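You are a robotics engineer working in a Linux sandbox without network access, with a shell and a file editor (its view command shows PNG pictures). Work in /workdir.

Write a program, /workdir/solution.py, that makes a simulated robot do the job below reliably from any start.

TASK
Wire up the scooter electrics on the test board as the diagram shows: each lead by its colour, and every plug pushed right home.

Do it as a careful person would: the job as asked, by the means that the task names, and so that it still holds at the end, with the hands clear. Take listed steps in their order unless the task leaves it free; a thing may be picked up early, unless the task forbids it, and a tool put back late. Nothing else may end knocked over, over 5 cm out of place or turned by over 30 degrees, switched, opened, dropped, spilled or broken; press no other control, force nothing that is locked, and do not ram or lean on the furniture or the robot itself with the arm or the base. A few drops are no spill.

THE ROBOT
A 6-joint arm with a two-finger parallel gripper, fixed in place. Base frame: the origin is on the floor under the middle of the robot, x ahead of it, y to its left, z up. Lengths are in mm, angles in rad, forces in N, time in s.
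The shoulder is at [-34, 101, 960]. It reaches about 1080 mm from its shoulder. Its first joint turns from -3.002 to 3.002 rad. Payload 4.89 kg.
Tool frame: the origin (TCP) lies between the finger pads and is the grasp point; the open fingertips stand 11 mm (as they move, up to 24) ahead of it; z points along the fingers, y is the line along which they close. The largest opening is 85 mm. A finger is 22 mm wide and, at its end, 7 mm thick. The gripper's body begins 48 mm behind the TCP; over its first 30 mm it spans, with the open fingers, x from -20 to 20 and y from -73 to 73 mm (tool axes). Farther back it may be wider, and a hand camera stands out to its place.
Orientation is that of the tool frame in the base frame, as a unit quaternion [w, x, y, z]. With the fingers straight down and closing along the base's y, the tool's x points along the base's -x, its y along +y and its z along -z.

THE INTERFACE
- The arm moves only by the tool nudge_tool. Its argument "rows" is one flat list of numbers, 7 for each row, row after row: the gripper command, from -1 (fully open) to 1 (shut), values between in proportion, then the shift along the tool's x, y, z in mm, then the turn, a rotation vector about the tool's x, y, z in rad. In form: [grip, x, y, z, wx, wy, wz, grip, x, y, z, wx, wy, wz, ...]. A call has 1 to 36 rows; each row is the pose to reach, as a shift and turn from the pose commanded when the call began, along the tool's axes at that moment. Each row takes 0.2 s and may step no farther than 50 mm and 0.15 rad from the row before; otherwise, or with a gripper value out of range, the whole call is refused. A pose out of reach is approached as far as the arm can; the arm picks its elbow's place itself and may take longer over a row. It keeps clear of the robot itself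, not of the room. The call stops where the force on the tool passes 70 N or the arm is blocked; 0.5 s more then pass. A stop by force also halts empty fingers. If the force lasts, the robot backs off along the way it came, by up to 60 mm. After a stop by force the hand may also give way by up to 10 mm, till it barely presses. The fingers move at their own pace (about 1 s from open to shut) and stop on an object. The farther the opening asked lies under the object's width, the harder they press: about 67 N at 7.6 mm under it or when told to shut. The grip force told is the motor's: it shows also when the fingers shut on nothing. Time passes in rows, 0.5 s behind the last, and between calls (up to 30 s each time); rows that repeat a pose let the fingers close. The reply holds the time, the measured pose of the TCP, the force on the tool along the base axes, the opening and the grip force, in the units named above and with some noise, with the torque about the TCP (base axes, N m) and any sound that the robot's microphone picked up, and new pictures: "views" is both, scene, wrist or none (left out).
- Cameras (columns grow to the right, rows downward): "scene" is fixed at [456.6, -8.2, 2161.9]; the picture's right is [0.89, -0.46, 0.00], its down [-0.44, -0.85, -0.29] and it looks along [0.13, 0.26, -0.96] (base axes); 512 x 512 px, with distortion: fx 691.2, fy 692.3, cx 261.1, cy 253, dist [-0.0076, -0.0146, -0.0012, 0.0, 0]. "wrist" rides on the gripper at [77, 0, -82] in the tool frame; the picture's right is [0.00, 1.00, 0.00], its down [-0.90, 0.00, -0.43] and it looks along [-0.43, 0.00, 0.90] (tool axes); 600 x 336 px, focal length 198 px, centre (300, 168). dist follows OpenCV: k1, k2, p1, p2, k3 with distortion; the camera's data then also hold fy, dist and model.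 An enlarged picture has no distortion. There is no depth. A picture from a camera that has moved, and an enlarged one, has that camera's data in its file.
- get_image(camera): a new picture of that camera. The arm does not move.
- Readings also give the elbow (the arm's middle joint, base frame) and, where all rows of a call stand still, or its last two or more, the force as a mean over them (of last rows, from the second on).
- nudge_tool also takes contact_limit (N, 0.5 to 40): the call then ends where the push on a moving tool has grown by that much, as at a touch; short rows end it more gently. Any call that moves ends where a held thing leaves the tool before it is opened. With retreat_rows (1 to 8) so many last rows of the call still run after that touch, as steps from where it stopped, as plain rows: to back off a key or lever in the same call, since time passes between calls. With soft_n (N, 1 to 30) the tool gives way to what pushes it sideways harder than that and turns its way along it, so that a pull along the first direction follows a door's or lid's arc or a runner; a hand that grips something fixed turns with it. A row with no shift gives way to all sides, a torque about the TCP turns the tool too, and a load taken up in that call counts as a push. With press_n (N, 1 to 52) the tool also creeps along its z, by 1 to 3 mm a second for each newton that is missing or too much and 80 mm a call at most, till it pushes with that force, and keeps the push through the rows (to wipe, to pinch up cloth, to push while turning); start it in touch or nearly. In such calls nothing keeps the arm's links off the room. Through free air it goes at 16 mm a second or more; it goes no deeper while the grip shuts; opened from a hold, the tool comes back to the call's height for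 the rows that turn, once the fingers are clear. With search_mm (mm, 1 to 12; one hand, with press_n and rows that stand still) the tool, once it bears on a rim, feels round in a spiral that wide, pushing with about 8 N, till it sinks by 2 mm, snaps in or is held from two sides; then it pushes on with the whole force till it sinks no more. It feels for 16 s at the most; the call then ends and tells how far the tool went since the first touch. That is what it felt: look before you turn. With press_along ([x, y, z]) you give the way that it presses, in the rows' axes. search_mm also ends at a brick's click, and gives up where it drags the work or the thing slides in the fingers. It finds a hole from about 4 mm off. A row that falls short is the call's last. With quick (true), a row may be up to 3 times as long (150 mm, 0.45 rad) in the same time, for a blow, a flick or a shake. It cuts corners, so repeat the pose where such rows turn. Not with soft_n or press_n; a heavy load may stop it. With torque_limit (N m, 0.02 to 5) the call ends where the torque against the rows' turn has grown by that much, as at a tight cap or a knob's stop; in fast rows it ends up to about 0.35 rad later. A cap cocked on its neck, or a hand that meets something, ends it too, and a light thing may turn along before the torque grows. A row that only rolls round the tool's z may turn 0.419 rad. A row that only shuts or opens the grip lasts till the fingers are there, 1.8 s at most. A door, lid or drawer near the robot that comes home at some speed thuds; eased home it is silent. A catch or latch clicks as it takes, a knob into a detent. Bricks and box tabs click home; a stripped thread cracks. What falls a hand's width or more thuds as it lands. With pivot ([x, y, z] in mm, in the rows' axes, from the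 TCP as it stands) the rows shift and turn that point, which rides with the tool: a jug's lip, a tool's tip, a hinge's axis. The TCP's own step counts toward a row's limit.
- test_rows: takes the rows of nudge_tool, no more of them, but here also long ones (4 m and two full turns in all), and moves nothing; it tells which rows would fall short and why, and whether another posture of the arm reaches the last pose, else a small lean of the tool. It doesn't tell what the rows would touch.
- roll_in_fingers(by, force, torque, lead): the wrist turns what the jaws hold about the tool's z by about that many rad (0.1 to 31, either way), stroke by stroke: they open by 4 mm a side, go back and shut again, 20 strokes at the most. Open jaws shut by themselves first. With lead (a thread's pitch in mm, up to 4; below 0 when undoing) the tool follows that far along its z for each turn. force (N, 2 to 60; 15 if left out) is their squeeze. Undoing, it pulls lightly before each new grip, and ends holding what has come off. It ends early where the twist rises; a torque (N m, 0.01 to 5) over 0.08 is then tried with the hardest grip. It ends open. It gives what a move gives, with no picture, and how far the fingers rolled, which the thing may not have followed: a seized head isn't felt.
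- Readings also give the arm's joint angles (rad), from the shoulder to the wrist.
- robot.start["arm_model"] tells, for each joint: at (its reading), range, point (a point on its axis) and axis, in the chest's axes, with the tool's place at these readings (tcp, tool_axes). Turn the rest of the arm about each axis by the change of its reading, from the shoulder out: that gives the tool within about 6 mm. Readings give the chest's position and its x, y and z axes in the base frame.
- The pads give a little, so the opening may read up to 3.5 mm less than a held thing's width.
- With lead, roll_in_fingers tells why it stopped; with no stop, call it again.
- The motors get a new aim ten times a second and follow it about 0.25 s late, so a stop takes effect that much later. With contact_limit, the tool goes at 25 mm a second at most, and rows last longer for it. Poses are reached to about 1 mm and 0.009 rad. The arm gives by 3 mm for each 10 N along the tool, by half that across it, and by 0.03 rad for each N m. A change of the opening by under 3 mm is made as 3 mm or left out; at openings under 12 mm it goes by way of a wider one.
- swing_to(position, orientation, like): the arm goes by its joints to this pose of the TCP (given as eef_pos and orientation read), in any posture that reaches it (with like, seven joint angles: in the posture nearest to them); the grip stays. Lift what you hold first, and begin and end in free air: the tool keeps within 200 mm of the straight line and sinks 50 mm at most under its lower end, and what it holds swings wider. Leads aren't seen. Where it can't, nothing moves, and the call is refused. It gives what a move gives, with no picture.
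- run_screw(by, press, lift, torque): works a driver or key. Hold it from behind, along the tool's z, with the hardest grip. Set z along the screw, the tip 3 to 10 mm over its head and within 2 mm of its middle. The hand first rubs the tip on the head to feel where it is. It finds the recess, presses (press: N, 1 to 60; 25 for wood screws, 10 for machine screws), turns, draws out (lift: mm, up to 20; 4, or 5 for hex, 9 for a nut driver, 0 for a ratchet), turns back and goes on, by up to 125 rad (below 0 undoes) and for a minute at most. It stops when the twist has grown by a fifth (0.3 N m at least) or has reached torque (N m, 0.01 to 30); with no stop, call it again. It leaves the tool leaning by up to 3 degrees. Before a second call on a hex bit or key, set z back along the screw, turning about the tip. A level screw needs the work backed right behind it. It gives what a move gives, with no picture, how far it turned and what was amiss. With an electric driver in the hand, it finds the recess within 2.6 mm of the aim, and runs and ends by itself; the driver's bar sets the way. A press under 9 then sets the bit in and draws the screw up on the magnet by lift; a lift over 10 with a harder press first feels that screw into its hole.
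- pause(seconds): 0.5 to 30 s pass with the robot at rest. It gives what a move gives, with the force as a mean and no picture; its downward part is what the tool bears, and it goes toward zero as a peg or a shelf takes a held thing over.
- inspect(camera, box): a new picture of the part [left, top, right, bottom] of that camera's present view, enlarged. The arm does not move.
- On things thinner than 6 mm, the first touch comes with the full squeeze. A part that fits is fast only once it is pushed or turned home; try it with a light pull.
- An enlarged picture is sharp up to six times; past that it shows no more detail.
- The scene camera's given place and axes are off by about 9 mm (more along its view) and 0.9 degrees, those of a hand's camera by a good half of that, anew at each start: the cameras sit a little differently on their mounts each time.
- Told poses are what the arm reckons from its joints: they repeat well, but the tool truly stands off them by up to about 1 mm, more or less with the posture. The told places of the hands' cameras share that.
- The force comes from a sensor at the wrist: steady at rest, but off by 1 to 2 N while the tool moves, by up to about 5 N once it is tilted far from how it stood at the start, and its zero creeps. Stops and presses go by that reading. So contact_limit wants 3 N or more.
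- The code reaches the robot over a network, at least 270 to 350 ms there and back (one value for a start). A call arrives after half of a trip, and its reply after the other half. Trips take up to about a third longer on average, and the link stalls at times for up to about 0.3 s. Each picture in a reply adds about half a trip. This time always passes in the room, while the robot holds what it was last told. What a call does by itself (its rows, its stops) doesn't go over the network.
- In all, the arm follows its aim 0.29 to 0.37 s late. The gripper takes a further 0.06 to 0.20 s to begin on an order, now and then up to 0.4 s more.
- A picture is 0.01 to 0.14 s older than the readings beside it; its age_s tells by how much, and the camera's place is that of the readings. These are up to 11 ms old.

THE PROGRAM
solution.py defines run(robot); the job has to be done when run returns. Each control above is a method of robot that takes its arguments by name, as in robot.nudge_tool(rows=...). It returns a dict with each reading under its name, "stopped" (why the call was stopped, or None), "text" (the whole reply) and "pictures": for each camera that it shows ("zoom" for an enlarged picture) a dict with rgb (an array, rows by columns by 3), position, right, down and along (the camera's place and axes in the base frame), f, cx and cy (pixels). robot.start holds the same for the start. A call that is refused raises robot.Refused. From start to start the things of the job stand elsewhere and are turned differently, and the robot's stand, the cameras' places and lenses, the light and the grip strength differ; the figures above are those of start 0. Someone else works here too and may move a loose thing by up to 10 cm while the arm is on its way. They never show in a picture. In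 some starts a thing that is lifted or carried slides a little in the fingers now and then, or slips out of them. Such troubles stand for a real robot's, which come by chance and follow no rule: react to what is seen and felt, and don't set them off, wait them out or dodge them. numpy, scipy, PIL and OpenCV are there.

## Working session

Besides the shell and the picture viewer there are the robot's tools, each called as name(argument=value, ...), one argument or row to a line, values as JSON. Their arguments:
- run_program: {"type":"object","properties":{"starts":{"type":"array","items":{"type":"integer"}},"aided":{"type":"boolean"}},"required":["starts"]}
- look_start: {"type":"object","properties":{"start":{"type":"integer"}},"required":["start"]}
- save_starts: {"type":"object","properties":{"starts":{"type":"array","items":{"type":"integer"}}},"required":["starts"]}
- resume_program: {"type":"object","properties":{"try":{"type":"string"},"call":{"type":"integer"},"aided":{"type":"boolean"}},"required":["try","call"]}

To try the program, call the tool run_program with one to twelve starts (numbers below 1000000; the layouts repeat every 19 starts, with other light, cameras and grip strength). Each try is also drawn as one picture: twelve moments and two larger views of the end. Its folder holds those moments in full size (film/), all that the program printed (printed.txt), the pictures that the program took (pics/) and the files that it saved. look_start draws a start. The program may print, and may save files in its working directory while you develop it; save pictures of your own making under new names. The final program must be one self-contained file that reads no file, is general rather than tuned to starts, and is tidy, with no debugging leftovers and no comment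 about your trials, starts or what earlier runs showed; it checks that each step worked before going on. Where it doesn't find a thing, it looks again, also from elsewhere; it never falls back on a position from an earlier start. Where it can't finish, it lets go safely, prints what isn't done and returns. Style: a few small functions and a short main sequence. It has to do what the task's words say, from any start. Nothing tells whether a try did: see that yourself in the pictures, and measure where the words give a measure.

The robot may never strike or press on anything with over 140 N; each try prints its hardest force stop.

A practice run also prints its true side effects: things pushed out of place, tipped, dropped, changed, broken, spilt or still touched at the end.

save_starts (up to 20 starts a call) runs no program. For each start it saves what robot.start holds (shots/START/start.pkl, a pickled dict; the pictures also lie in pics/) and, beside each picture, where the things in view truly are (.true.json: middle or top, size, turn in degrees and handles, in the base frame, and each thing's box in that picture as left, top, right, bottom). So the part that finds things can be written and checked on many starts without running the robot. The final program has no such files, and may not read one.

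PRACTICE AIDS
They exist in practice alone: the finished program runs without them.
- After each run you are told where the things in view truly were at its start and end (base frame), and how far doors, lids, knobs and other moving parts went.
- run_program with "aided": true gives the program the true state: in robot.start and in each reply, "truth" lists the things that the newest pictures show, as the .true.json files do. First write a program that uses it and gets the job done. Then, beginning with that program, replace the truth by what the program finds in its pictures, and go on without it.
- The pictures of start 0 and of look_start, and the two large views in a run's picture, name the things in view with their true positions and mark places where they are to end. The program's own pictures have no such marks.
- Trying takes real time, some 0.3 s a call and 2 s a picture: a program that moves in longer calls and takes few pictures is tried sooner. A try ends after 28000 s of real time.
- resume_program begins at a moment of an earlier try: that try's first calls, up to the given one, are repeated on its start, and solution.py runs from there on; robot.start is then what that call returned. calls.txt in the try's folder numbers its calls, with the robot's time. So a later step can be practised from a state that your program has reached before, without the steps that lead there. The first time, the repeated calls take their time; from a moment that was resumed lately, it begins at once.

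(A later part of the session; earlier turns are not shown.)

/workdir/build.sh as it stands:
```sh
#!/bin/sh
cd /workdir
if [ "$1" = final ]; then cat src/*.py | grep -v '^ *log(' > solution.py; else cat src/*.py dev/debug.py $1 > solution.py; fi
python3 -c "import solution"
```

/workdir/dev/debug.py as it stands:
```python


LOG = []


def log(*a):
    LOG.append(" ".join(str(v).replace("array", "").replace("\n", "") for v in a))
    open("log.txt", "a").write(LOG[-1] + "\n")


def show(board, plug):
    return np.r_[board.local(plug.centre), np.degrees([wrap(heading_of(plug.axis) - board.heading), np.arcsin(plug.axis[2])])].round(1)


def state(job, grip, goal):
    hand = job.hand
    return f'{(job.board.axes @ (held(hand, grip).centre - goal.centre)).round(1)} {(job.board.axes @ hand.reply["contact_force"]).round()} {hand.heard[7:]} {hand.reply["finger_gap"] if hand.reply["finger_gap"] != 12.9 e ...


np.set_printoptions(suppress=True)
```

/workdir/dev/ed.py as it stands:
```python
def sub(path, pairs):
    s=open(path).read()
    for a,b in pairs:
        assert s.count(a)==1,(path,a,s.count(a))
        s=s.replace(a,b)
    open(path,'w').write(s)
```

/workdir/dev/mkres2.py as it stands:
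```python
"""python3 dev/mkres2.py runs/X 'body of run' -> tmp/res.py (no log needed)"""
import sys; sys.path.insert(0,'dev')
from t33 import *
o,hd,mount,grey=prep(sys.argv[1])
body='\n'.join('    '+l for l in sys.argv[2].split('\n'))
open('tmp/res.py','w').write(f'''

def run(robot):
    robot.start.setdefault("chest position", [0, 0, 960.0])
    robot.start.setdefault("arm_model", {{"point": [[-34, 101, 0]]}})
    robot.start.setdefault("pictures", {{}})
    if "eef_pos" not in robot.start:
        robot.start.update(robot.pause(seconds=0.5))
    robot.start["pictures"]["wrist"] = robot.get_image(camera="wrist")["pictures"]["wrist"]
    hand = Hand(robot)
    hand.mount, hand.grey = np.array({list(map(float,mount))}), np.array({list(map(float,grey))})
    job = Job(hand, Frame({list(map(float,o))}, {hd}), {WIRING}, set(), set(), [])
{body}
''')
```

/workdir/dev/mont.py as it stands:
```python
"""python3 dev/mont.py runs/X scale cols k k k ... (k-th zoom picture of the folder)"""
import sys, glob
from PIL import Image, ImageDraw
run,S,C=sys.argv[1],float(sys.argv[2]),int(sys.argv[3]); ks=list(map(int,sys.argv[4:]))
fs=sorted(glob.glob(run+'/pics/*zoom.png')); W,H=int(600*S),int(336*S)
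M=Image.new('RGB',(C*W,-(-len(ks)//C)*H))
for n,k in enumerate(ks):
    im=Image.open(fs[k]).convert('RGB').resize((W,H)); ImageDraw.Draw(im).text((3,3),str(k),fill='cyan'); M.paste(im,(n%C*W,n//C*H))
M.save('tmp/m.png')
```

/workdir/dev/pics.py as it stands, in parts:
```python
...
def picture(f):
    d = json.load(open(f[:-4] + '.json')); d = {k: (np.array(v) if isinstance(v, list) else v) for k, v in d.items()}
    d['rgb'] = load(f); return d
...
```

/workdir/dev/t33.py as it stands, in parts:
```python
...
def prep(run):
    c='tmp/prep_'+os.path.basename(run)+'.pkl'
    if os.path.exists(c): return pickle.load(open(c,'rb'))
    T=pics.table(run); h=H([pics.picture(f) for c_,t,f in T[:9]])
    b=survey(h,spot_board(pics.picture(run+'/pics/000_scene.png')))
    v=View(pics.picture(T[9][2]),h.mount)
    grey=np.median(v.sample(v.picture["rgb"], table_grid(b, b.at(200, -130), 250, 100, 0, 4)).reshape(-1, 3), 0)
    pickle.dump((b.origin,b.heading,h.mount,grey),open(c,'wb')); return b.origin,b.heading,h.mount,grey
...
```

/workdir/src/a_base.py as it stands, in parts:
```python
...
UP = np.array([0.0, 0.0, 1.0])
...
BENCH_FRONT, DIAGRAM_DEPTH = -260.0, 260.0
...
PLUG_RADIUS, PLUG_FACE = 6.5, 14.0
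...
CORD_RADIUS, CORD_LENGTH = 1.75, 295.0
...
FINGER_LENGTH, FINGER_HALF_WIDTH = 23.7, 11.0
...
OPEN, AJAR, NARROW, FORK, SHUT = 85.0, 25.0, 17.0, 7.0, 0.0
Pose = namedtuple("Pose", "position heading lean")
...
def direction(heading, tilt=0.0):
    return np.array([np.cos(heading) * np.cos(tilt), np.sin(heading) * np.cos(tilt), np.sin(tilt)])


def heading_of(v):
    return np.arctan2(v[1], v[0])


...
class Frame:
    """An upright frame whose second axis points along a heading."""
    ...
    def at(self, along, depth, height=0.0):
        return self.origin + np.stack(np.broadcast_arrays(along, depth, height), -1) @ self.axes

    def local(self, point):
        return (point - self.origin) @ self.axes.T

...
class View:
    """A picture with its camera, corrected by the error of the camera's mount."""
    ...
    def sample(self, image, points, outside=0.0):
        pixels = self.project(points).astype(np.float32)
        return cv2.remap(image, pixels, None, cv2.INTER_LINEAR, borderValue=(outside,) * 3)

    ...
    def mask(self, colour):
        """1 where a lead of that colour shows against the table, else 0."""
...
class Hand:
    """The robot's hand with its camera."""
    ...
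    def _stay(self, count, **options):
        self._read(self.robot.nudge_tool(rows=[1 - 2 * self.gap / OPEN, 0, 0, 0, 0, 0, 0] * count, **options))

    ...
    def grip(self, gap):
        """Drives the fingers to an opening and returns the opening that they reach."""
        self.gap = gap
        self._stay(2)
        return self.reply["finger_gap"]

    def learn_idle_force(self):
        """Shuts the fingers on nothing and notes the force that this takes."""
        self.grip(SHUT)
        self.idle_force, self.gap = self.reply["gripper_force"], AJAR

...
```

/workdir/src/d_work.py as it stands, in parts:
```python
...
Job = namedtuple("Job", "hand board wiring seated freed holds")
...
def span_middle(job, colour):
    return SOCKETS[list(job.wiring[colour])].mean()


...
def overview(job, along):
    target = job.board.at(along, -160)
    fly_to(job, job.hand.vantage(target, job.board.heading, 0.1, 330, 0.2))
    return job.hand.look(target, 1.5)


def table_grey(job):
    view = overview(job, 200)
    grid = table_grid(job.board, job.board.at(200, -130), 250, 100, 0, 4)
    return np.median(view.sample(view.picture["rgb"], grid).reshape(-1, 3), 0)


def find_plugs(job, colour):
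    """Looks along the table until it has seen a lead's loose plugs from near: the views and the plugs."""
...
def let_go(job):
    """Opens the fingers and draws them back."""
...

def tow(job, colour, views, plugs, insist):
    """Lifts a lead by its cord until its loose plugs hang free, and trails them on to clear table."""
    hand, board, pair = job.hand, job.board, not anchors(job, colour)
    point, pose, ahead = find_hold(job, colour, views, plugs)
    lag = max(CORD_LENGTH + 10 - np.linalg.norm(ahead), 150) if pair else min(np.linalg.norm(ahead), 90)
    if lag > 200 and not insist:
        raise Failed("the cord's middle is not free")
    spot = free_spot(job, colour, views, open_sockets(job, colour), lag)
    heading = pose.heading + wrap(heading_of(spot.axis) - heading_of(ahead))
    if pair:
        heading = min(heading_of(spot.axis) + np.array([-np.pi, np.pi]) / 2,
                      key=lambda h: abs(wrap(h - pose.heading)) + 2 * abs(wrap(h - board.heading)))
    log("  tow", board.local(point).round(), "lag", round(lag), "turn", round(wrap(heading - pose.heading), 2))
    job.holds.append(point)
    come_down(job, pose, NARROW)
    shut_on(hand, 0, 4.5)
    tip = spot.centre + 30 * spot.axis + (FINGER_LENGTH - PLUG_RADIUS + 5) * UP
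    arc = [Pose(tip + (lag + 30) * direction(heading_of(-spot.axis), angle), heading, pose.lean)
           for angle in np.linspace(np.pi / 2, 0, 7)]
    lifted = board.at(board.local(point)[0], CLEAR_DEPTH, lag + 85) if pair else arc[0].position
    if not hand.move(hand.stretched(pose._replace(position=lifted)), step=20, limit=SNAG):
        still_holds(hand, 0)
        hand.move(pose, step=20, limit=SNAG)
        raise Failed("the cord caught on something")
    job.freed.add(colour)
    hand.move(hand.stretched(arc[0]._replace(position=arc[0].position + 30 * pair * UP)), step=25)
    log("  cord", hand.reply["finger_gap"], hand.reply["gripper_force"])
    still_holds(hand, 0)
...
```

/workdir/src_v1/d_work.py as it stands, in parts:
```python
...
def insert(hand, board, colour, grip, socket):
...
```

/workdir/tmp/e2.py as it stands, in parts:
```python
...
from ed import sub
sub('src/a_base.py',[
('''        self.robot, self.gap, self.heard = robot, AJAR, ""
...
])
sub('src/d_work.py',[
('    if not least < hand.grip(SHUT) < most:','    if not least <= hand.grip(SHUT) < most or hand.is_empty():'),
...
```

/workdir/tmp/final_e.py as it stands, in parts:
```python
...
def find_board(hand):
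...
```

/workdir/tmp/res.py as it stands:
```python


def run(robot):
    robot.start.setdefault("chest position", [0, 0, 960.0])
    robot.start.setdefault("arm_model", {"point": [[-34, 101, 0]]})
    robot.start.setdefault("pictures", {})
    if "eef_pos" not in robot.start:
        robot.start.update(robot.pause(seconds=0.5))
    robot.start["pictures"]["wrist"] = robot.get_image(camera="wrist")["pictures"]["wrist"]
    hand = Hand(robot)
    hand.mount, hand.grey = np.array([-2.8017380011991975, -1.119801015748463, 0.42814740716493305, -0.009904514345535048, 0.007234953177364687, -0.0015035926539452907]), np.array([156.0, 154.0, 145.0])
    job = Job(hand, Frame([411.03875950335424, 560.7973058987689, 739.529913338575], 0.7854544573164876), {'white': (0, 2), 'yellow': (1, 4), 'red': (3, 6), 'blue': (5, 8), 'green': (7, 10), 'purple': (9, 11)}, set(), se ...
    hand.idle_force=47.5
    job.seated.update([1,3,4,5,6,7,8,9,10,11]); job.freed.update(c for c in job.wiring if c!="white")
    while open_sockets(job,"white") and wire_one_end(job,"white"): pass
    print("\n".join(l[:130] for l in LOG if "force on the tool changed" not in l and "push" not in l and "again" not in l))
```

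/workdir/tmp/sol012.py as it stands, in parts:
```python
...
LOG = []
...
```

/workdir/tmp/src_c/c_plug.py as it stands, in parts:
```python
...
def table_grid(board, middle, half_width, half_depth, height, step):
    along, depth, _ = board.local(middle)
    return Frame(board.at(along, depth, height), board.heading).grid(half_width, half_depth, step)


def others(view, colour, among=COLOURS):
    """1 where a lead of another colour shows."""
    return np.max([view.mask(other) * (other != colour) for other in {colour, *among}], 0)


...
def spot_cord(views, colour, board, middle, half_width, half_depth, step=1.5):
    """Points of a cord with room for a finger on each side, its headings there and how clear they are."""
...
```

View /workdir/tmp/m.png

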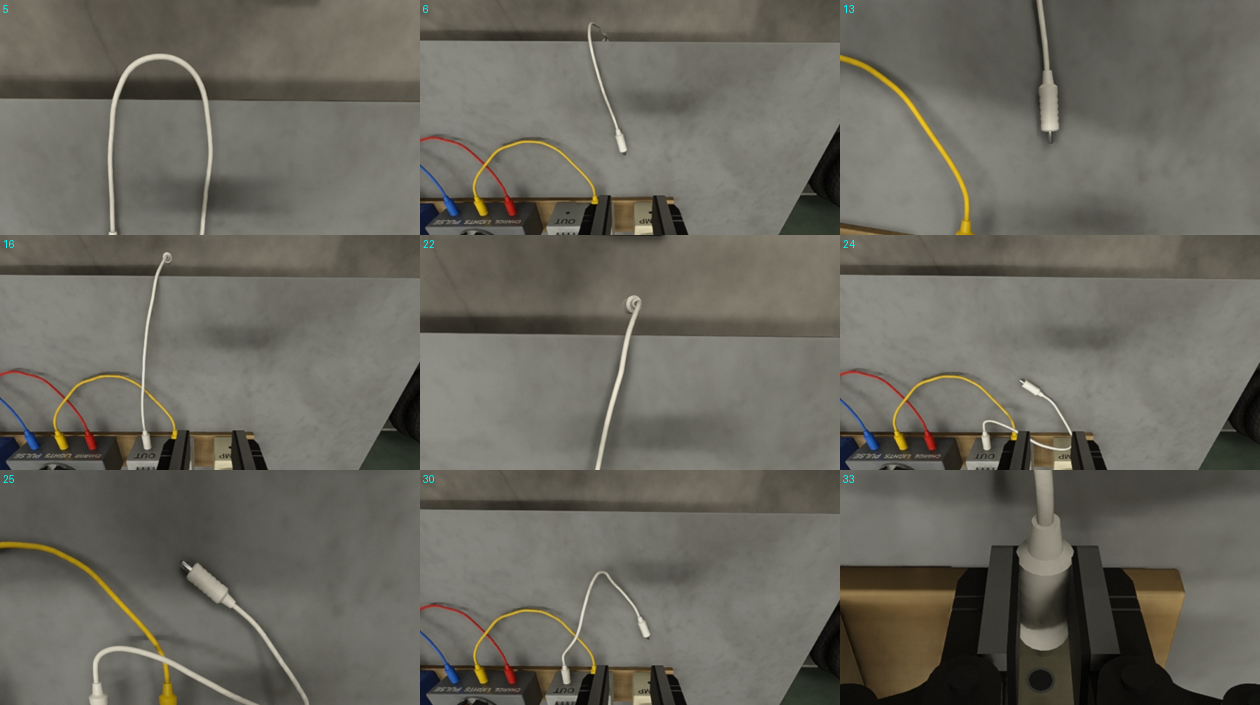

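```bash
cd /workdir && grep -n "def spot_cord" -A28 src/c_plug.py && ./build.sh && cat > dev/t36.py <<'E'
import sys; sys.path.insert(0,'dev')
from t33 import *
np.set_printoptions(precision=2,suppress=True,linewidth=160)
o,hd,mount,grey=prep('runs/048_start933276'); b=Frame(o,hd)
fs=sorted(glob.glob('runs/056_start933276/pics/*zoom.png'))
ends=np.array([b.at(292,-128,6.5),b.at(361,-138,6.5)])
for k,reach in ((4,85),(5,25)):
    v=View(pics.picture(fs[k]),mount,grey)
    mid=v.eye+v.axes[:,2]*((o[2]-v.eye[2])/v.axes[2,2])
    P,Hd,C=spot_cord([v],'white',b,mid,reach,reach)
    L=b.local(P); near=np.linalg.norm(P[:,None]-ends,axis=-1).min(1); over=BENCH_FRONT-L[:,1]
    cost=np.abs(near-170)-50*np.minimum(C,0.75)+35*(np.abs(over-8)<14)
    print(k,b.local(mid).round(),len(P),'deepest',L[:,1].min().round())
    for i in np.argsort(cost)[:40:8]: print('  ',L[i].round(),near[i].round(),C[i].round(2),cost[i].round())
    i=L[:,1].argmin(); print('  apex',L[i].round(),near[i].round(),C[i].round(2),cost[i].round())
E
python3 dev/t36.py
```

```text
51:def spot_cord(views, colour, board, middle, half_width, half_depth, step=1.5):
52-    """Points of a cord with room for a finger on each side, its headings there and how clear they are."""
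53-    grid = table_grid(board, middle, half_width, half_depth, CORD_RADIUS, step)
54-    turns = np.radians(np.arange(0, 180, 10))
55-    scores = np.max([match(view.sample(view.mask(colour), grid), CORD_PATTERN, turns, step)
56-                     - 6 * match(view.sample(others(view, colour), grid), FINGER_PATTERN, turns, step)
57-                     for view in views], 0)
58-    best = scores.max(0)
59-    found = (best > 0.4) & (best == ndimage.maximum_filter(best, 3)) & (board.local(grid)[..., 1] < -30)
60-    if not found.any():
61-        raise Failed("the cord is nowhere free to take")
62-    return grid[found], board.heading - np.pi / 2 + turns[scores.argmax(0)[found]], best[found]
63-
64-
65-def outline(view, plug, held):
66-    """Points on a plug's edges in a view, with outward normals. The fingers hide a held plug's sides."""
67-    rings = [(13.7, 6.4, angle) for angle in (8, 22, 36, 50)]
68-    rings += [(-14, 6.45, angle) for angle in ((20, 35, 48, 60) if held else (90, 105, 120))]
69-    rings += [(-22, 3.2, 90), (-23.5, 3.0, 90), (-24, 2.95, 110), (-24, 2.95, 125)]
70-    rings += [] if held else [(along, 6.4, 90) for along in (-12, -6, -2, 2, 6, 11)]
71-    along, radius, angle = np.array(rings + [(t, r, -a) for t, r, a in rings]).T[..., None]
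72-    cos, sin = np.cos(np.radians(angle)), np.sin(np.radians(angle))
73-    sight = unit(plug.centre - view.eye)
74-    side, slant = unit(np.cross(plug.axis, sight)), plug.axis @ sight
75-    top = np.copysign(1, slant) * np.cross(plug.axis, side)
76-    points = plug.centre + along * plug.axis + radius * (cos * top + sin * side)
77-    return points, unit(cos * np.cross(sight, side) + max(abs(slant), 0.05) * sin * side)
78-
79-Traceback (most recent call last):
  File "/workdir/dev/t36.py", line 2, in <module>
    from t33 import *
  File "/workdir/dev/t33.py", line 1, in <module>
    from off import *
  File "/workdir/dev/off.py", line 4, in <module>
    import pics
  File "/workdir/dev/pics.py", line 4, in <module>
    from mont import load
  File "/workdir/dev/mont.py", line 4, in <module>
    run,S,C=sys.argv[1],float(sys.argv[2]),int(sys.argv[3]); ks=list(map(int,sys.argv[4:]))
            ~~~~~~~~^^^
IndexError: list index out of range
```

```bash
cd /workdir && mv dev/mont.py dev/zooms.py && grep -n "mont\b\|load(" dev/*.py | grep -v "json.load\|pickle.load" | head; cat dev/pics.py
```

```text
dev/pics.py:4:from mont import load
dev/pics.py:14:    d['rgb'] = load(f); return d
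dev/pics.py:24:        im = load(f); im = np.ascontiguousarray(im[::-1, ::-1]) if im.shape[0] == 336 else im
dev/zooms.py:1:"""python3 dev/mont.py runs/X scale cols k k k ... (k-th zoom picture of the folder)"""
"""python3 dev/pics.py RUN COLS out.png call call ...   (call numbers of inspect calls; a-b for a time range with t prefix)"""
import sys, glob, os, cv2, numpy as np, json
sys.path.insert(0, 'dev')
from mont import load
from PIL import Image
def table(run):
    calls = [l.split() for l in open(run + '/calls.txt')]
    ins = [(int(c[0]), float(c[1])) for c in calls if c[3] in ('inspect',)]
    zs = sorted(glob.glob(run + '/pics/*_zoom.png'), key=lambda f: int(os.path.basename(f).split('_')[0]))
    ins = ins[len(ins) - len(zs):]
    return [(n, t, f) for (n, t), f in zip(ins, zs)]
def picture(f):
    d = json.load(open(f[:-4] + '.json')); d = {k: (np.array(v) if isinstance(v, list) else v) for k, v in d.items()}
    d['rgb'] = load(f); return d
if __name__ == '__main__':
    run, cols, out = sys.argv[1], int(sys.argv[2]), sys.argv[3]
    T = table(run); sel = []
    for a in sys.argv[4:]:
        if a[0] == 't':
            lo, hi = map(float, a[1:].split('-')); sel += [r for r in T if lo <= r[1] <= hi]
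        else: sel += [r for r in T if r[0] == int(a)]
    ims = []
    for n, t, f in sel:
        im = load(f); im = np.ascontiguousarray(im[::-1, ::-1]) if im.shape[0] == 336 else im
        im = cv2.resize(im, (600, 336)) if im.shape[0] != 336 else im
        cv2.putText(im, f'{n} {t:.0f}s', (4, 16), 0, 0.55, (0, 255, 255), 2); ims.append(im)
    rows = (len(ims) + cols - 1) // cols
    M = np.zeros((rows * 336, cols * 600, 3), np.uint8)
    for k, im in enumerate(ims): M[k // cols * 336:k // cols * 336 + 336, k % cols * 600:k % cols * 600 + 600] = im
    s = float(os.environ.get('S', 1))
    if s != 1: M = cv2.resize(M, None, fx=s, fy=s, interpolation=cv2.INTER_AREA)
    Image.fromarray(M).save(out); print(len(ims))
```

```bash
cd /workdir && cat > dev/mont.py <<'E'
import numpy as np
from PIL import Image
def load(f):
    return np.array(Image.open(f).convert('RGB'))
E
python3 dev/t36.py
```

```text
4 [ 286. -136.    0.] 6 deepest -220.0
   [ 282. -220.    2.] 92.0 0.78 40.0
  apex [ 282. -220.    2.] 92.0 0.78 40.0Traceback (most recent call last):
  File "/workdir/dev/t36.py", line 10, in <module>
    P,Hd,C=spot_cord([v],'white',b,mid,reach,reach)
           ~~~~~~~~~^^^^^^^^^^^^^^^^^^^^^^^^^^^^^^^
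  File "/workdir/solution.py", line 480, in spot_cord
    raise Failed("the cord is nowhere free to take")
solution.Failed: the cord is nowhere free to take
```

```bash
cd /workdir && python3 - <<'E'
s=open('dev/t36.py').read()
s=s.replace("mid=v.eye+v.axes[:,2]*((o[2]-v.eye[2])/v.axes[2,2])","p=v.picture; ray=v.axes@[(300-p['cx'])/p['f'],(168-p['cy'])/p['f'],1]; mid=v.eye+ray*((o[2]-v.eye[2])/ray[2])")
s+='''
    g=table_grid(b,mid,85,85,CORD_RADIUS,1.0)
    out.append(np.hstack([v.sample(v.picture['rgb'],g),np.dstack([v.sample(others(v,'white'),g)*255,v.sample(v.mask('white'),g)*255,np.zeros(g.shape[:2])]).astype(np.uint8)]))
cv2.imwrite('tmp/m.png',cv2.resize(np.hstack(out)[::-1,:,::-1],None,fx=1.7,fy=1.7))
'''
s=s.replace("for k,reach in","out=[]\nfor k,reach in")
open('dev/t36.py','w').write(s)
E
python3 dev/t36.py; grep -n "def others" -A8 src/c_plug.py; grep -n "PATTERN =" -A3 src/c_plug.py
```

```text
4 [ 283. -251.    0.] 21 deepest -282.0
   [ 322. -282.    2.] 149.0 0.48 -3.0
   [ 336. -276.    2.] 140.0 0.54 37.0
   [ 357. -221.    2.] 83.0 0.94 50.0
  apex [ 322. -282.    2.] 149.0 0.48 -3.0
5 [ 283. -246.    0.] 5 deepest -262.0
   [ 285. -247.    2.] 119.0 0.91 14.0
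  apex [ 288. -262.    2.] 134.0 0.82 34.0
28:def others(view, colour, among=COLOURS):
29-    """1 where a lead of another colour shows."""
30-    return np.max([view.mask(other) * (other != colour) for other in {colour, *among}], 0)
31-
32-
33-def spot_plugs(view, colour, board, middle, half_width, half_depth, step=1.5):
34-    """The plugs of a colour that lie on the table around a point, the clearest first."""
35-    grid = table_grid(board, middle, half_width, half_depth, PLUG_RADIUS, step)
36-    depth, turns = board.local(grid)[..., 1], np.radians(np.arange(0, 360, 10))
6:PLUG_PATTERN = ((1.0, -13, 13, 0, 5), (0.3, -27, -17, 0, 2.5), (-0.4, 19, 28, 0, 6),
7-                (-0.5, -14, 14, 11, 15), (-0.2, -28, -20, 6.5, 10))
8:CORD_PATTERN = ((1.0, -10, 10, 0, 1.5), (-5.0, -14, 14, 4.4, 17))
9:FINGER_PATTERN = ((1.0, -15, 15, 0, 17),)
10-
11-
12-def match(mask, pattern, turns, step):
```

View /workdir/tmp/m.png

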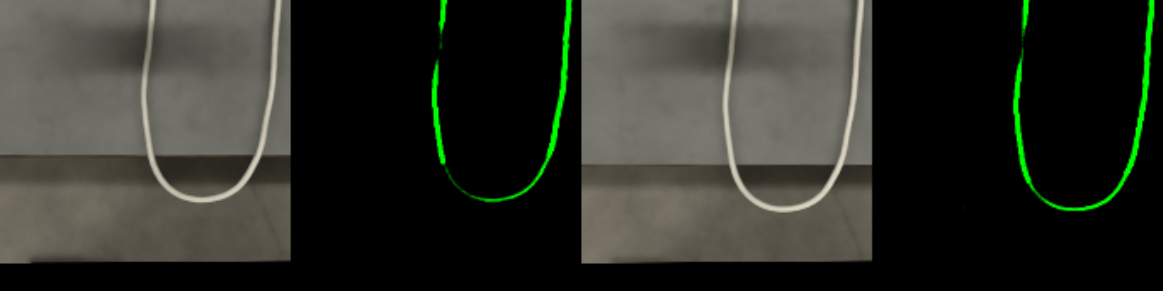

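```bash
cd /workdir && cat > tmp/e3.py <<'E'
import sys; sys.path.insert(0,'dev')
from ed import sub
sub('src/d_work.py',[
('''    tip = spot.centre + 30 * spot.axis + (FINGER_LENGTH - PLUG_RADIUS + 5) * UP
    arc = [Pose(tip + (lag + 30) * direction(heading_of(-spot.axis), angle), heading, pose.lean)
           for angle in np.linspace(np.pi / 2, 0, 7)]
''','''    arc = [Pose(position, heading, pose.lean) for position in trail(spot, lag)]
'''),
('''def tow(job, colour, views, plugs, insist):''','''def trail(spot, lag):
    """The hand's way to trail a plug that hangs a lag below it on to a spot.

    It dips early where the lead's other plug hangs higher, so that this one lands clear of the table's edge."""
    tip = spot.centre + 30 * spot.axis + (FINGER_LENGTH - PLUG_RADIUS + 5) * UP
    rise = min(lag, CORD_LENGTH + 10 - lag)
    return [tip + (lag + 30) * UP] + [tip + (rise + 30) * np.cos(angle) * UP - (lag + 30) * np.sin(angle) * spot.axis
                                      for angle in np.radians(np.arange(15, 91, 15))]


def tow(job, colour, views, plugs, insist):'''),
])
E
python3 tmp/e3.py && cat > tmp/tows.py <<'E'


_choose = choose_hold
WANT = [170]


def choose_hold(job, colour, cord, ends):
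    points = cord[0]
    keep = np.linalg.norm(points[:, None] - ends, axis=-1).min(1) < WANT[0]
    return _choose(job, colour, [c[keep] for c in cord] if keep.any() else cord, ends)


def run(robot):
    hand = Hand(robot)
    hand.learn_idle_force()
    job = Job(hand, find_board(hand), {'white': (0, 2), 'yellow': (1, 4), 'red': (3, 6), 'blue': (5, 8), 'green': (7, 10), 'purple': (9, 11)}, set(), set(), [])
    hand.grey = table_grey(job)
    print("idle", hand.idle_force)
    for colour, want in (("green", 200), ("purple", 125), ("blue", 200), ("yellow", 110), ("red", 200), ("white", 125)):
        WANT[0] = want
        n = len(LOG)
        try:
            views, plugs = find_plugs(job, colour)
            tow(job, colour, views, plugs, False)
            why = ""
        except Failed as e:
            why = str(e)[:25]
        let_go(job)
        overview(job, span_middle(job, colour))
        t = robot.get_image(camera="wrist")["truth"]
        ps = [job.board.local(np.array(x["centre"]))[1:].round().astype(int).tolist() for x in t if x["name"] == colour + " plug"]
        L = LOG[n:]
        print(colour[:3], *[l.split("lag")[1].split()[0] for l in L if l.startswith("  tow")], *[l.split("laid")[1] for l in L if "cord laid" in l], *ps, why)
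E
./build.sh tmp/tows.py; awk 'length>120' src/d_work.py | grep -v '^ *log('
```

```text
(no output)
```

run_program(
  starts=[933276,163337,789108,326125,757631,252233,241121,196673],
  aided=true,
)

```text
start 933276: the program ran to its end; ended at 305 s after 129 calls; force stops 0; side effects: none; picture: runs/057_start933276/film.png
truly, at the start (base frame, mm): yellow lead middle [295.0, 447.0, 743.0]; yellow plug middle [340.0, 534.0, 746.0], turned -48.0 degrees; yellow plug middle [388.0, 481.0, 746.0], turned -48.0 degrees; red lead middle [371.0, 279.0, 743.0]; red plug middle [384.0, 377.0, 746.0], turned -29.0 degrees; red plug middle [447.0, 341.0, 746.0], turned -29.0 degrees; white lead middle [478.0, 175.0, 743.0]; white plug middle [524.0, 262.0, 746.0], turned -49.0 degrees; white plug middle [571.0, 208.0, 746.0], turned -49.0 degrees; purple lead middle [606.0, 149.0, 743.0]; purple plug middle [648.0, 238.0, 746.0], turned -47.0 degrees; purple plug middle [698.0, 186.0, 746.0], turned -47.0 degrees; blue lead middle [696.0, -7.0, 743.0]; blue plug middle [707.0, 91.0, 746.0], turned -28.0 degrees; blue plug middle [771.0, 57.0, 746.0], turned -28.0 degrees; green lead middle [776.0, -67.0, 743.0]
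truly, at the end (base frame, mm): yellow lead middle [295.0, 447.0, 743.0]; yellow plug middle [340.0, 534.0, 746.0], turned -48.0 degrees; yellow plug middle [388.0, 481.0, 746.0], turned -48.0 degrees; red lead middle [418.0, 295.0, 743.0]; red plug middle [440.0, 395.0, 747.0], turned -43.0 degrees; red plug middle [520.0, 326.0, 747.0], turned -46.0 degrees; white lead middle [155.0, 493.0, 742.0]; white plug middle [99.0, 577.0, 747.0], turned -8.0 degrees; white plug middle [251.0, 575.0, 747.0], turned -37.0 degrees; purple lead middle [864.0, -215.0, 743.0]; purple plug middle [951.0, -145.0, 747.0], turned -64.0 degrees; purple plug middle [945.0, -219.0, 747.0], turned -60.0 degrees; blue lead middle [594.0, 63.0, 743.0]; blue plug middle [645.0, 142.0, 747.0], turned -55.0 degrees; blue plug middle [680.0, 105.0, 747.0], turned -38.0 degrees; green lead middle [786.0, -95.0, 743.0]
idle 51.0
gre 150  2.3 66.5 
pur 181  1.2 66.6 [-117, 8] [-174, 8] 
blu 154  2.0 66.5 [-131, 8] [-132, 8] 
yel [-69, 7] [-73, 7] the cord's middle is not 
red 150  0.4 66.9 [-97, 8] [-89, 8] 
whi 181  1.2 66.7 [-209, 8] [-103, 8]

start 163337: the program ran to its end; ended at 295 s after 123 calls; force stops 0; side effects: none; picture: runs/057_start163337/film.png
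truly, at the start (base frame, mm): yellow lead middle [328.0, 513.0, 743.0]; yellow plug middle [369.0, 603.0, 746.0], turned -46.0 degrees; yellow plug middle [418.0, 550.0, 747.0], turned -45.0 degrees; red lead middle [418.0, 527.0, 743.0]; red plug middle [499.0, 583.0, 746.0], turned -77.0 degrees; red plug middle [516.0, 513.0, 746.0], turned -77.0 degrees; white lead middle [544.0, 363.0, 743.0]; white plug middle [575.0, 457.0, 746.0], turned -39.0 degrees; white plug middle [630.0, 411.0, 746.0], turned -39.0 degrees; purple lead middle [660.0, 314.0, 743.0]; purple plug middle [730.0, 383.0, 746.0], turned -67.0 degrees; purple plug middle [758.0, 317.0, 746.0], turned -67.0 degrees; blue lead middle [714.0, 119.0, 742.0]; blue plug middle [687.0, 213.0, 747.0], turned 2.0 degrees; blue plug middle [721.0, 206.0, 747.0], turned 17.0 degrees; green lead middle [801.0, 96.0, 743.0]
truly, at the end (base frame, mm): yellow lead middle [352.0, 495.0, 743.0]; yellow plug middle [370.0, 602.0, 747.0], turned -24.0 degrees; yellow plug middle [425.0, 545.0, 747.0], turned -27.0 degrees; red lead middle [446.0, 474.0, 743.0]; red plug middle [460.0, 563.0, 747.0], turned -42.0 degrees; red plug middle [536.0, 533.0, 747.0], turned -38.0 degrees; white lead middle [246.0, 619.0, 743.0]; white plug middle [227.0, 699.0, 747.0], turned -25.0 degrees; white plug middle [333.0, 704.0, 747.0], turned -36.0 degrees; purple lead middle [843.0, 39.0, 743.0]; purple plug middle [934.0, 113.0, 747.0], turned -64.0 degrees; purple plug middle [920.0, 24.0, 747.0], turned -62.0 degrees; blue lead middle [635.0, 248.0, 744.0]; blue plug middle [672.0, 338.0, 747.0], turned -47.0 degrees; blue plug middle [720.0, 293.0, 747.0], turned -39.0 degrees; green lead middle [730.0, 167.0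, 743.0]
idle 40.2
gre 157  2.1 53.9 
pur 186  0.4 52.9 [-97, 7] [-169, 7] 
blu 162  0.8 52.4 [-123, 7] [-121, 7] 
yel [-150, 6] [-152, 7] the cord's middle is not 
red 157  1.5 53.0 [-114, 7] [-81, 7] 
whi 180  0.8 53.2 [-182, 7] [-104, 7]

start 789108: the program ran to its end; ended at 291 s after 125 calls; force stops 0; side effects: none; picture: runs/057_start789108/film.png
truly, at the start (base frame, mm): yellow lead middle [344.0, 398.0, 741.0]; yellow plug middle [383.0, 488.0, 746.0], turned -44.0 degrees; yellow plug middle [434.0, 438.0, 746.0], turned -44.0 degrees; red lead middle [425.0, 446.0, 743.0]; red plug middle [462.0, 541.0, 746.0], turned -62.0 degrees; red plug middle [495.0, 478.0, 746.0], turned -62.0 degrees; white lead middle [492.0, 375.0, 743.0]; white plug middle [566.0, 440.0, 746.0], turned -70.0 degrees; white plug middle [591.0, 373.0, 746.0], turned -70.0 degrees; purple lead middle [630.0, 226.0, 744.0]; purple plug middle [661.0, 320.0, 746.0], turned -40.0 degrees; purple plug middle [717.0, 274.0, 747.0], turned -40.0 degrees; blue lead middle [682.0, 181.0, 743.0]; blue plug middle [754.0, 249.0, 746.0], turned -67.0 degrees; blue plug middle [781.0, 182.0, 746.0], turned -68.0 degrees; green lead middle [853.0, -8.0, 743.0]
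truly, at the end (base frame, mm): yellow lead middle [365.0, 388.0, 742.0]; yellow plug middle [386.0, 489.0, 747.0], turned -26.0 degrees; yellow plug middle [442.0, 441.0, 747.0], turned -33.0 degrees; red lead middle [699.0, 120.0, 744.0]; red plug middle [775.0, 193.0, 747.0], turned -80.0 degrees; red plug middle [773.0, 128.0, 747.0], turned -83.0 degrees; white lead middle [265.0, 521.0, 742.0]; white plug middle [350.0, 613.0, 747.0], turned -55.0 degrees; white plug middle [340.0, 492.0, 747.0], turned -51.0 degrees; purple lead middle [887.0, -96.0, 743.0]; purple plug middle [868.0, -13.0, 747.0], turned -23.0 degrees; purple plug middle [971.0, -14.0, 747.0], turned -33.0 degrees; blue lead middle [608.0, 213.0, 743.0]; blue plug middle [645.0, 306.0, 747.0], turned -49.0 degrees; blue plug middle [703.0, 244.0, 747.0], turned -43.0 degrees; green lead middle [778.0, 24.0, 743.0]
idle 47.5
gre 151  2.4 59.2 
pur 182  1.9 59.9 [-182, 5] [-110, 5] 
blu 153  2.4 59.6 [-114, 5] [-117, 5] 
yel [-170, 4] [-170, 4] the cord's middle is not 
red 184  2.4 59.6 [-102, 5] [-150, 5] 
whi 181  2.4 59.3 [-105, 5] [-198, 5]

start 326125: the program ran to its end; ended at 301 s after 125 calls; force stops 0; side effects: none; picture: runs/057_start326125/film.png
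truly, at the start (base frame, mm): yellow lead middle [359.0, 606.0, 743.0]; yellow plug middle [399.0, 696.0, 746.0], turned -45.0 degrees; yellow plug middle [450.0, 645.0, 746.0], turned -45.0 degrees; red lead middle [510.0, 311.0, 741.0]; red plug middle [510.0, 410.0, 746.0], turned -22.0 degrees; red plug middle [577.0, 384.0, 747.0], turned -22.0 degrees; white lead middle [593.0, 367.0, 743.0]; white plug middle [604.0, 465.0, 746.0], turned -28.0 degrees; white plug middle [668.0, 431.0, 746.0], turned -28.0 degrees; purple lead middle [671.0, 306.0, 743.0]; purple plug middle [734.0, 382.0, 746.0], turned -61.0 degrees; purple plug middle [769.0, 319.0, 746.0], turned -61.0 degrees; blue lead middle [762.0, 169.0, 743.0]; blue plug middle [804.0, 255.0, 746.0], turned -44.0 degrees; blue plug middle [856.0, 204.0, 746.0], turned -44.0 degrees; green lead middle [741.0, 76.0, 741.0]
truly, at the end (base frame, mm): yellow lead middle [359.0, 606.0, 743.0]; yellow plug middle [399.0, 696.0, 746.0], turned -45.0 degrees; yellow plug middle [450.0, 645.0, 746.0], turned -45.0 degrees; red lead middle [431.0, 434.0, 743.0]; red plug middle [454.0, 537.0, 747.0], turned -42.0 degrees; red plug middle [539.0, 455.0, 747.0], turned -51.0 degrees; white lead middle [230.0, 659.0, 743.0]; white plug middle [208.0, 735.0, 747.0], turned -24.0 degrees; white plug middle [315.0, 747.0, 747.0], turned -34.0 degrees; purple lead middle [637.0, 254.0, 743.0]; purple plug middle [716.0, 338.0, 747.0], turned -56.0 degrees; purple plug middle [726.0, 232.0, 747.0], turned -73.0 degrees; blue lead middle [725.0, 191.0, 746.0]; blue plug middle [770.0, 281.0, 747.0], turned -51.0 degrees; blue plug middle [825.0, 210.0, 747.0], turned -45.0 degrees; green lead middle [842.0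, 29.0, 743.0]
idle 41.0
gre 152  1.6 53.7 
pur 181  1.2 54.0 [-90, 7] [-158, 7] 
blu 155  0.8 53.7 [-93, 7] [-104, 7] 
yel [-61, 6] [-61, 6] the cord's middle is not 
red 151  1.2 53.6 [-135, 7] [-133, 7] 
whi 185  0.4 54.1 [-168, 7] [-84, 7]

start 757631: the program ran to its end; ended at 292 s after 125 calls; force stops 0; side effects: none; picture: runs/057_start757631/film.png
truly, at the start (base frame, mm): yellow lead middle [285.0, 536.0, 743.0]; yellow plug middle [332.0, 623.0, 746.0], turned -50.0 degrees; yellow plug middle [378.0, 568.0, 746.0], turned -50.0 degrees; red lead middle [364.0, 319.0, 742.0]; red plug middle [416.0, 403.0, 746.0], turned -54.0 degrees; red plug middle [459.0, 345.0, 746.0], turned -54.0 degrees; white lead middle [473.0, 368.0, 743.0]; white plug middle [522.0, 453.0, 746.0], turned -51.0 degrees; white plug middle [567.0, 397.0, 746.0], turned -51.0 degrees; purple lead middle [543.0, 214.0, 743.0]; purple plug middle [559.0, 311.0, 746.0], turned -31.0 degrees; purple plug middle [621.0, 274.0, 746.0], turned -31.0 degrees; blue lead middle [514.0, 158.0, 743.0]; blue plug middle [556.0, 248.0, 747.0], turned -45.0 degrees; blue plug middle [605.0, 195.0, 746.0], turned -46.0 degrees; green lead middle [688.0, 142.0, 743.0]
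truly, at the end (base frame, mm): yellow lead middle [285.0, 536.0, 743.0]; yellow plug middle [332.0, 623.0, 746.0], turned -50.0 degrees; yellow plug middle [378.0, 568.0, 746.0], turned -50.0 degrees; red lead middle [367.0, 353.0, 743.0]; red plug middle [393.0, 457.0, 747.0], turned -40.0 degrees; red plug middle [476.0, 365.0, 747.0], turned -60.0 degrees; white lead middle [124.0, 600.0, 743.0]; white plug middle [211.0, 686.0, 747.0], turned -57.0 degrees; white plug middle [205.0, 567.0, 747.0], turned -74.0 degrees; purple lead middle [746.0, -2.0, 744.0]; purple plug middle [814.0, 104.0, 747.0], turned 157.0 degrees; purple plug middle [691.0, 65.0, 747.0], turned 177.0 degrees; blue lead middle [534.0, 214.0, 743.0]; blue plug middle [565.0, 311.0, 747.0], turned -45.0 degrees; blue plug middle [632.0, 244.0, 747.0], turned -44.0 degrees; green lead middle [638.0, 126.0, 743.0]
idle 51.0
gre 150  0.8 67.4 
pur 199  0.0 57.5 [-88, 7] [-203, 7] 
blu 155  0.8 67.6 [-118, 7] [-118, 7] 
yel [-62, 6] [-69, 6] the cord's middle is not 
red 152  0.8 67.9 [-137, 7] [-131, 7] 
whi 181  2.4 67.5 [-103, 7] [-192, 7]

start 252233: the program ran to its end; ended at 327 s after 131 calls; force stops 0; side effects: none; picture: runs/057_start252233/film.png
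truly, at the start (base frame, mm): yellow lead middle [403.0, 422.0, 743.0]; yellow plug middle [440.0, 513.0, 746.0], turned -44.0 degrees; yellow plug middle [492.0, 463.0, 746.0], turned -44.0 degrees; red lead middle [456.0, 337.0, 743.0]; red plug middle [521.0, 411.0, 746.0], turned -62.0 degrees; red plug middle [554.0, 348.0, 746.0], turned -62.0 degrees; white lead middle [557.0, 278.0, 743.0]; white plug middle [637.0, 336.0, 746.0], turned -75.0 degrees; white plug middle [655.0, 267.0, 746.0], turned -75.0 degrees; purple lead middle [759.0, 147.0, 743.0]; purple plug middle [752.0, 245.0, 746.0], turned -17.0 degrees; purple plug middle [821.0, 223.0, 746.0], turned -17.0 degrees; blue lead middle [639.0, 113.0, 742.0]; blue plug middle [704.0, 187.0, 746.0], turned -62.0 degrees; blue plug middle [737.0, 124.0, 747.0], turned -63.0 degrees; green lead middle [854.0, 10.0, 743.0]
truly, at the end (base frame, mm): yellow lead middle [359.0, 442.0, 743.0]; yellow plug middle [456.0, 521.0, 747.0], turned -61.0 degrees; yellow plug middle [432.0, 403.0, 747.0], turned -75.0 degrees; red lead middle [495.0, 355.0, 743.0]; red plug middle [526.0, 454.0, 747.0], turned -48.0 degrees; red plug middle [601.0, 372.0, 747.0], turned -53.0 degrees; white lead middle [259.0, 549.0, 743.0]; white plug middle [351.0, 634.0, 747.0], turned -60.0 degrees; white plug middle [337.0, 495.0, 747.0], turned -81.0 degrees; purple lead middle [914.0, -127.0, 744.0]; purple plug middle [1010.0, -49.0, 747.0], turned 142.0 degrees; purple plug middle [865.0, -38.0, 747.0], turned 176.0 degrees; blue lead middle [681.0, 142.0, 743.0]; blue plug middle [705.0, 239.0, 747.0], turned -40.0 degrees; blue plug middle [772.0, 185.0, 747.0], turned -39.0 degrees; green lead middle [812.0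, -9.0, 743.0]
idle 43.5
gre 150  1.4 56.6 
pur 182  1.4 56.7 [-108, 8] [-202, 8] 
blu 153  1.1 57.6 [-120, 8] [-110, 8] 
yel 197  2.2 57.0 [-96, 8] [-197, 8] 
red 154  0.7 56.4 [-94, 8] [-99, 8] 
whi 188  2.5 56.6 [-90, 8] [-199, 8]

start 241121: the program ran to its end; ended at 335 s after 135 calls; force stops 0; side effects: none; picture: runs/057_start241121/film.png
truly, at the start (base frame, mm): yellow lead middle [279.0, 485.0, 743.0]; yellow plug middle [330.0, 569.0, 746.0], turned -53.0 degrees; yellow plug middle [374.0, 512.0, 746.0], turned -53.0 degrees; red lead middle [411.0, 242.0, 743.0]; red plug middle [395.0, 340.0, 746.0], turned -12.0 degrees; red plug middle [465.0, 325.0, 746.0], turned -12.0 degrees; white lead middle [518.0, 181.0, 743.0]; white plug middle [506.0, 279.0, 746.0], turned -14.0 degrees; white plug middle [576.0, 261.0, 746.0], turned -14.0 degrees; purple lead middle [626.0, 129.0, 743.0]; purple plug middle [648.0, 225.0, 746.0], turned -34.0 degrees; purple plug middle [707.0, 185.0, 746.0], turned -34.0 degrees; blue lead middle [710.0, 29.0, 743.0]; blue plug middle [740.0, 123.0, 746.0], turned -39.0 degrees; blue plug middle [796.0, 77.0, 746.0], turned -39.0 degrees; green lead middle [817.0, -61.0, 743.0]
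truly, at the end (base frame, mm): yellow lead middle [268.0, 397.0, 744.0]; yellow plug middle [340.0, 349.0, 747.0], turned 96.0 degrees; yellow plug middle [369.0, 470.0, 747.0], turned 116.0 degrees; red lead middle [370.0, 308.0, 743.0]; red plug middle [433.0, 397.0, 747.0], turned -52.0 degrees; red plug middle [467.0, 307.0, 747.0], turned -63.0 degrees; white lead middle [187.0, 486.0, 744.0]; white plug middle [262.0, 577.0, 747.0], turned 152.0 degrees; white plug middle [167.0, 565.0, 747.0], turned 157.0 degrees; purple lead middle [894.0, -221.0, 743.0]; purple plug middle [866.0, -138.0, 747.0], turned -20.0 degrees; purple plug middle [988.0, -141.0, 747.0], turned -40.0 degrees; blue lead middle [587.0, 94.0, 743.0]; blue plug middle [625.0, 187.0, 747.0], turned -49.0 degrees; blue plug middle [683.0, 125.0, 747.0], turned -44.0 degrees; green lead middle [789.0, -97.0, 743.0]
idle 40.5
gre 150  2.1 52.8 
pur 186  1.7 53.5 [-172, 7] [-87, 7] 
blu 151  2.7 52.9 [-113, 7] [-115, 7] 
yel 199  0.8 52.7 [-200, 7] [-94, 7] 
red 161  2.3 52.4 [-100, 7] [-140, 7] 
whi 186  1.7 53.1 [-94, 7] [-170, 7]

start 196673: the program ran to its end; ended at 302 s after 130 calls; force stops 0; side effects: none; picture: runs/057_start196673/film.png
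truly, at the start (base frame, mm): yellow lead middle [416.0, 409.0, 743.0]; yellow plug middle [430.0, 506.0, 746.0], turned -29.0 degrees; yellow plug middle [492.0, 471.0, 746.0], turned -29.0 degrees; red lead middle [523.0, 375.0, 743.0]; red plug middle [564.0, 465.0, 746.0], turned -46.0 degrees; red plug middle [614.0, 413.0, 746.0], turned -46.0 degrees; white lead middle [611.0, 260.0, 743.0]; white plug middle [659.0, 346.0, 746.0], turned -50.0 degrees; white plug middle [705.0, 291.0, 746.0], turned -50.0 degrees; purple lead middle [715.0, 166.0, 743.0]; purple plug middle [750.0, 258.0, 746.0], turned -42.0 degrees; purple plug middle [803.0, 210.0, 746.0], turned -42.0 degrees; blue lead middle [651.0, 114.0, 742.0]; blue plug middle [724.0, 179.0, 747.0], turned -69.0 degrees; blue plug middle [749.0, 113.0, 746.0], turned -69.0 degrees; green lead middle [874.0, 12.0, 743.0]
truly, at the end (base frame, mm): yellow lead middle [378.0, 417.0, 743.0]; yellow plug middle [292.0, 488.0, 747.0], turned 23.0 degrees; yellow plug middle [465.0, 511.0, 747.0], turned -31.0 degrees; red lead middle [499.0, 329.0, 744.0]; red plug middle [531.0, 421.0, 747.0], turned -51.0 degrees; red plug middle [592.0, 369.0, 747.0], turned -38.0 degrees; white lead middle [296.0, 501.0, 746.0]; white plug middle [378.0, 588.0, 747.0], turned -55.0 degrees; white plug middle [381.0, 473.0, 747.0], turned -75.0 degrees; purple lead middle [715.0, 166.0, 743.0]; purple plug middle [750.0, 258.0, 747.0], turned -42.0 degrees; purple plug middle [803.0, 210.0, 746.0], turned -42.0 degrees; blue lead middle [681.0, 115.0, 743.0]; blue plug middle [714.0, 207.0, 747.0], turned -47.0 degrees; blue plug middle [774.0, 153.0, 747.0], turned -41.0 degrees; green lead middle [795.0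, 38.0, 743.0]
idle 42.5
gre 150  2.3 55.9 
pur 190 [-74, 6] [-71, 6] the fingers met something
blu 153  1.3 56.1 [-136, 7] [-132, 7] 
yel 198  2.0 55.6 [-244, 7] [-97, 7] 
red 150  1.6 55.7 [-114, 7] [-108, 7] 
whi 180  2.3 55.6 [-104, 7] [-183, 7]
```

```bash
cd /workdir && python3 - <<'E'
import sys; sys.path.insert(0,'dev')
from ed import sub
sub('src/a_base.py',[('''        """Shuts the fingers on nothing and notes the force that this takes."""
        self.grip(SHUT)
''','''        """Shuts the fingers on nothing as they shut on a cord, and notes the force that this takes."""
        self.grip(NARROW)
        self.grip(SHUT)
''')])
E
tail -1 runs/056_start933276/calls.txt; python3 dev/mkres2.py runs/048_start933276 'for s in (0,2): plug_at(job,"white",s)
hand.grip(OPEN); hand.learn_idle_force(); print(hand.idle_force, hand.is_empty())
print("\n".join(LOG))' && ./build.sh tmp/res.py
```

```text
345 809.9 s nudge_tool
```

resume_program(
  try="056_start933276",
  call=345,
)

```text
start 933276: the program ran to its end; ended at 822 s after 8 calls; force stops 0; side effects: none; picture: runs/058_start933276/film.png
truly, at the start (base frame, mm): yellow lead middle [295.0, 447.0, 743.0]; yellow plug middle [340.0, 534.0, 746.0], turned -48.0 degrees; yellow plug middle [388.0, 481.0, 746.0], turned -48.0 degrees; red lead middle [371.0, 279.0, 743.0]; red plug middle [384.0, 377.0, 746.0], turned -29.0 degrees; red plug middle [447.0, 341.0, 746.0], turned -29.0 degrees; white lead middle [478.0, 175.0, 743.0]; white plug middle [524.0, 262.0, 746.0], turned -49.0 degrees; white plug middle [571.0, 208.0, 746.0], turned -49.0 degrees; purple lead middle [606.0, 149.0, 743.0]; purple plug middle [648.0, 238.0, 746.0], turned -47.0 degrees; purple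 plug middle [698.0, 186.0, 746.0], turned -47.0 degrees; blue lead middle [696.0, -7.0, 743.0]; blue plug middle [707.0, 91.0, 746.0], turned -28.0 degrees; blue plug middle [771.0, 57.0, 746.0], turned -28.0 degrees; green lead middle [776.0, -67.0, 743.0]
truly, at the end (base frame, mm): yellow lead middle [484.0, 359.0, 767.0]; yellow plug middle [468.0, 483.0, 781.0], turned -45.0 degrees; yellow plug middle [606.0, 345.0, 782.0], turned -45.0 degrees; red lead middle [584.0, 258.0, 766.0]; red plug middle [571.0, 380.0, 782.0], turned -45.0 degrees; red plug middle [705.0, 246.0, 782.0], turned -45.0 degrees; white lead middle [390.0, 454.0, 799.0]; white plug middle [401.0, 550.0, 782.0], turned -46.0 degrees; white plug middle [504.0, 448.0, 782.0], turned -54.0 degrees; purple lead middle [807.0, 26.0, 765.0]; purple plug middle [812.0, 140.0, 782.0], turned -45.0 degrees; purple plug middle [921.0, 30.0, 782.0], turned -45.0 degrees; blue lead middle [654.0, 188.0, 767.0]; blue plug middle [642.0, 310.0, 782.0], turned -45.0 degrees; blue plug middle [776.0, 175.0, 782.0], turned -45.0 degrees; green lead middle [747.0, 91.0, 765.0]
53.4 True
 socket 0 [-0.2 -0.1 -0.1] [-0.2  1.6] 0.97
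 socket 2 [-0.4 -0.2 -0.1] [-0.8  2.5] 1.0
```

```bash
cd /workdir && ./build.sh final && cp solution.py tmp/final_f.py && awk 'length>120' solution.py; d=$(ls -d runs/058_*); python3 dev/zooms.py $d 0.8 2 0 1
```

```text
(no output)
```

View /workdir/tmp/m.png

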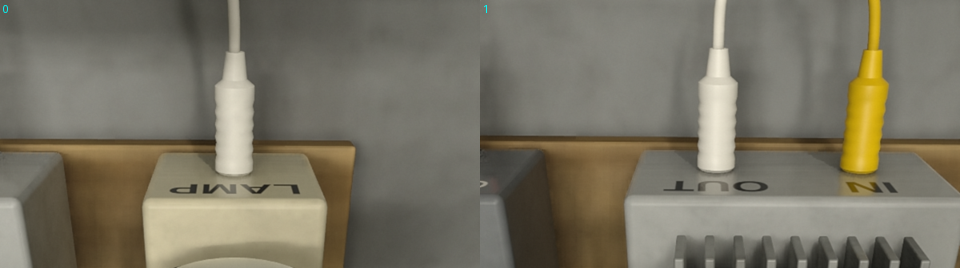

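```bash
cd /workdir && cat > tmp/idle.py <<'E'


def run(robot):
    hand = Hand(robot)
    for g in (OPEN, NARROW, AJAR, NARROW):
        hand.grip(g); hand.grip(SHUT); t = hand.reply["t"]; out = [hand.reply["gripper_force"]]
        for _ in range(4):
            hand._stay(1); out.append((round(hand.reply["t"] - t, 1), hand.reply["gripper_force"]))
        print(g, *out)
E
./build.sh tmp/idle.py
```

```text
(no output)
```

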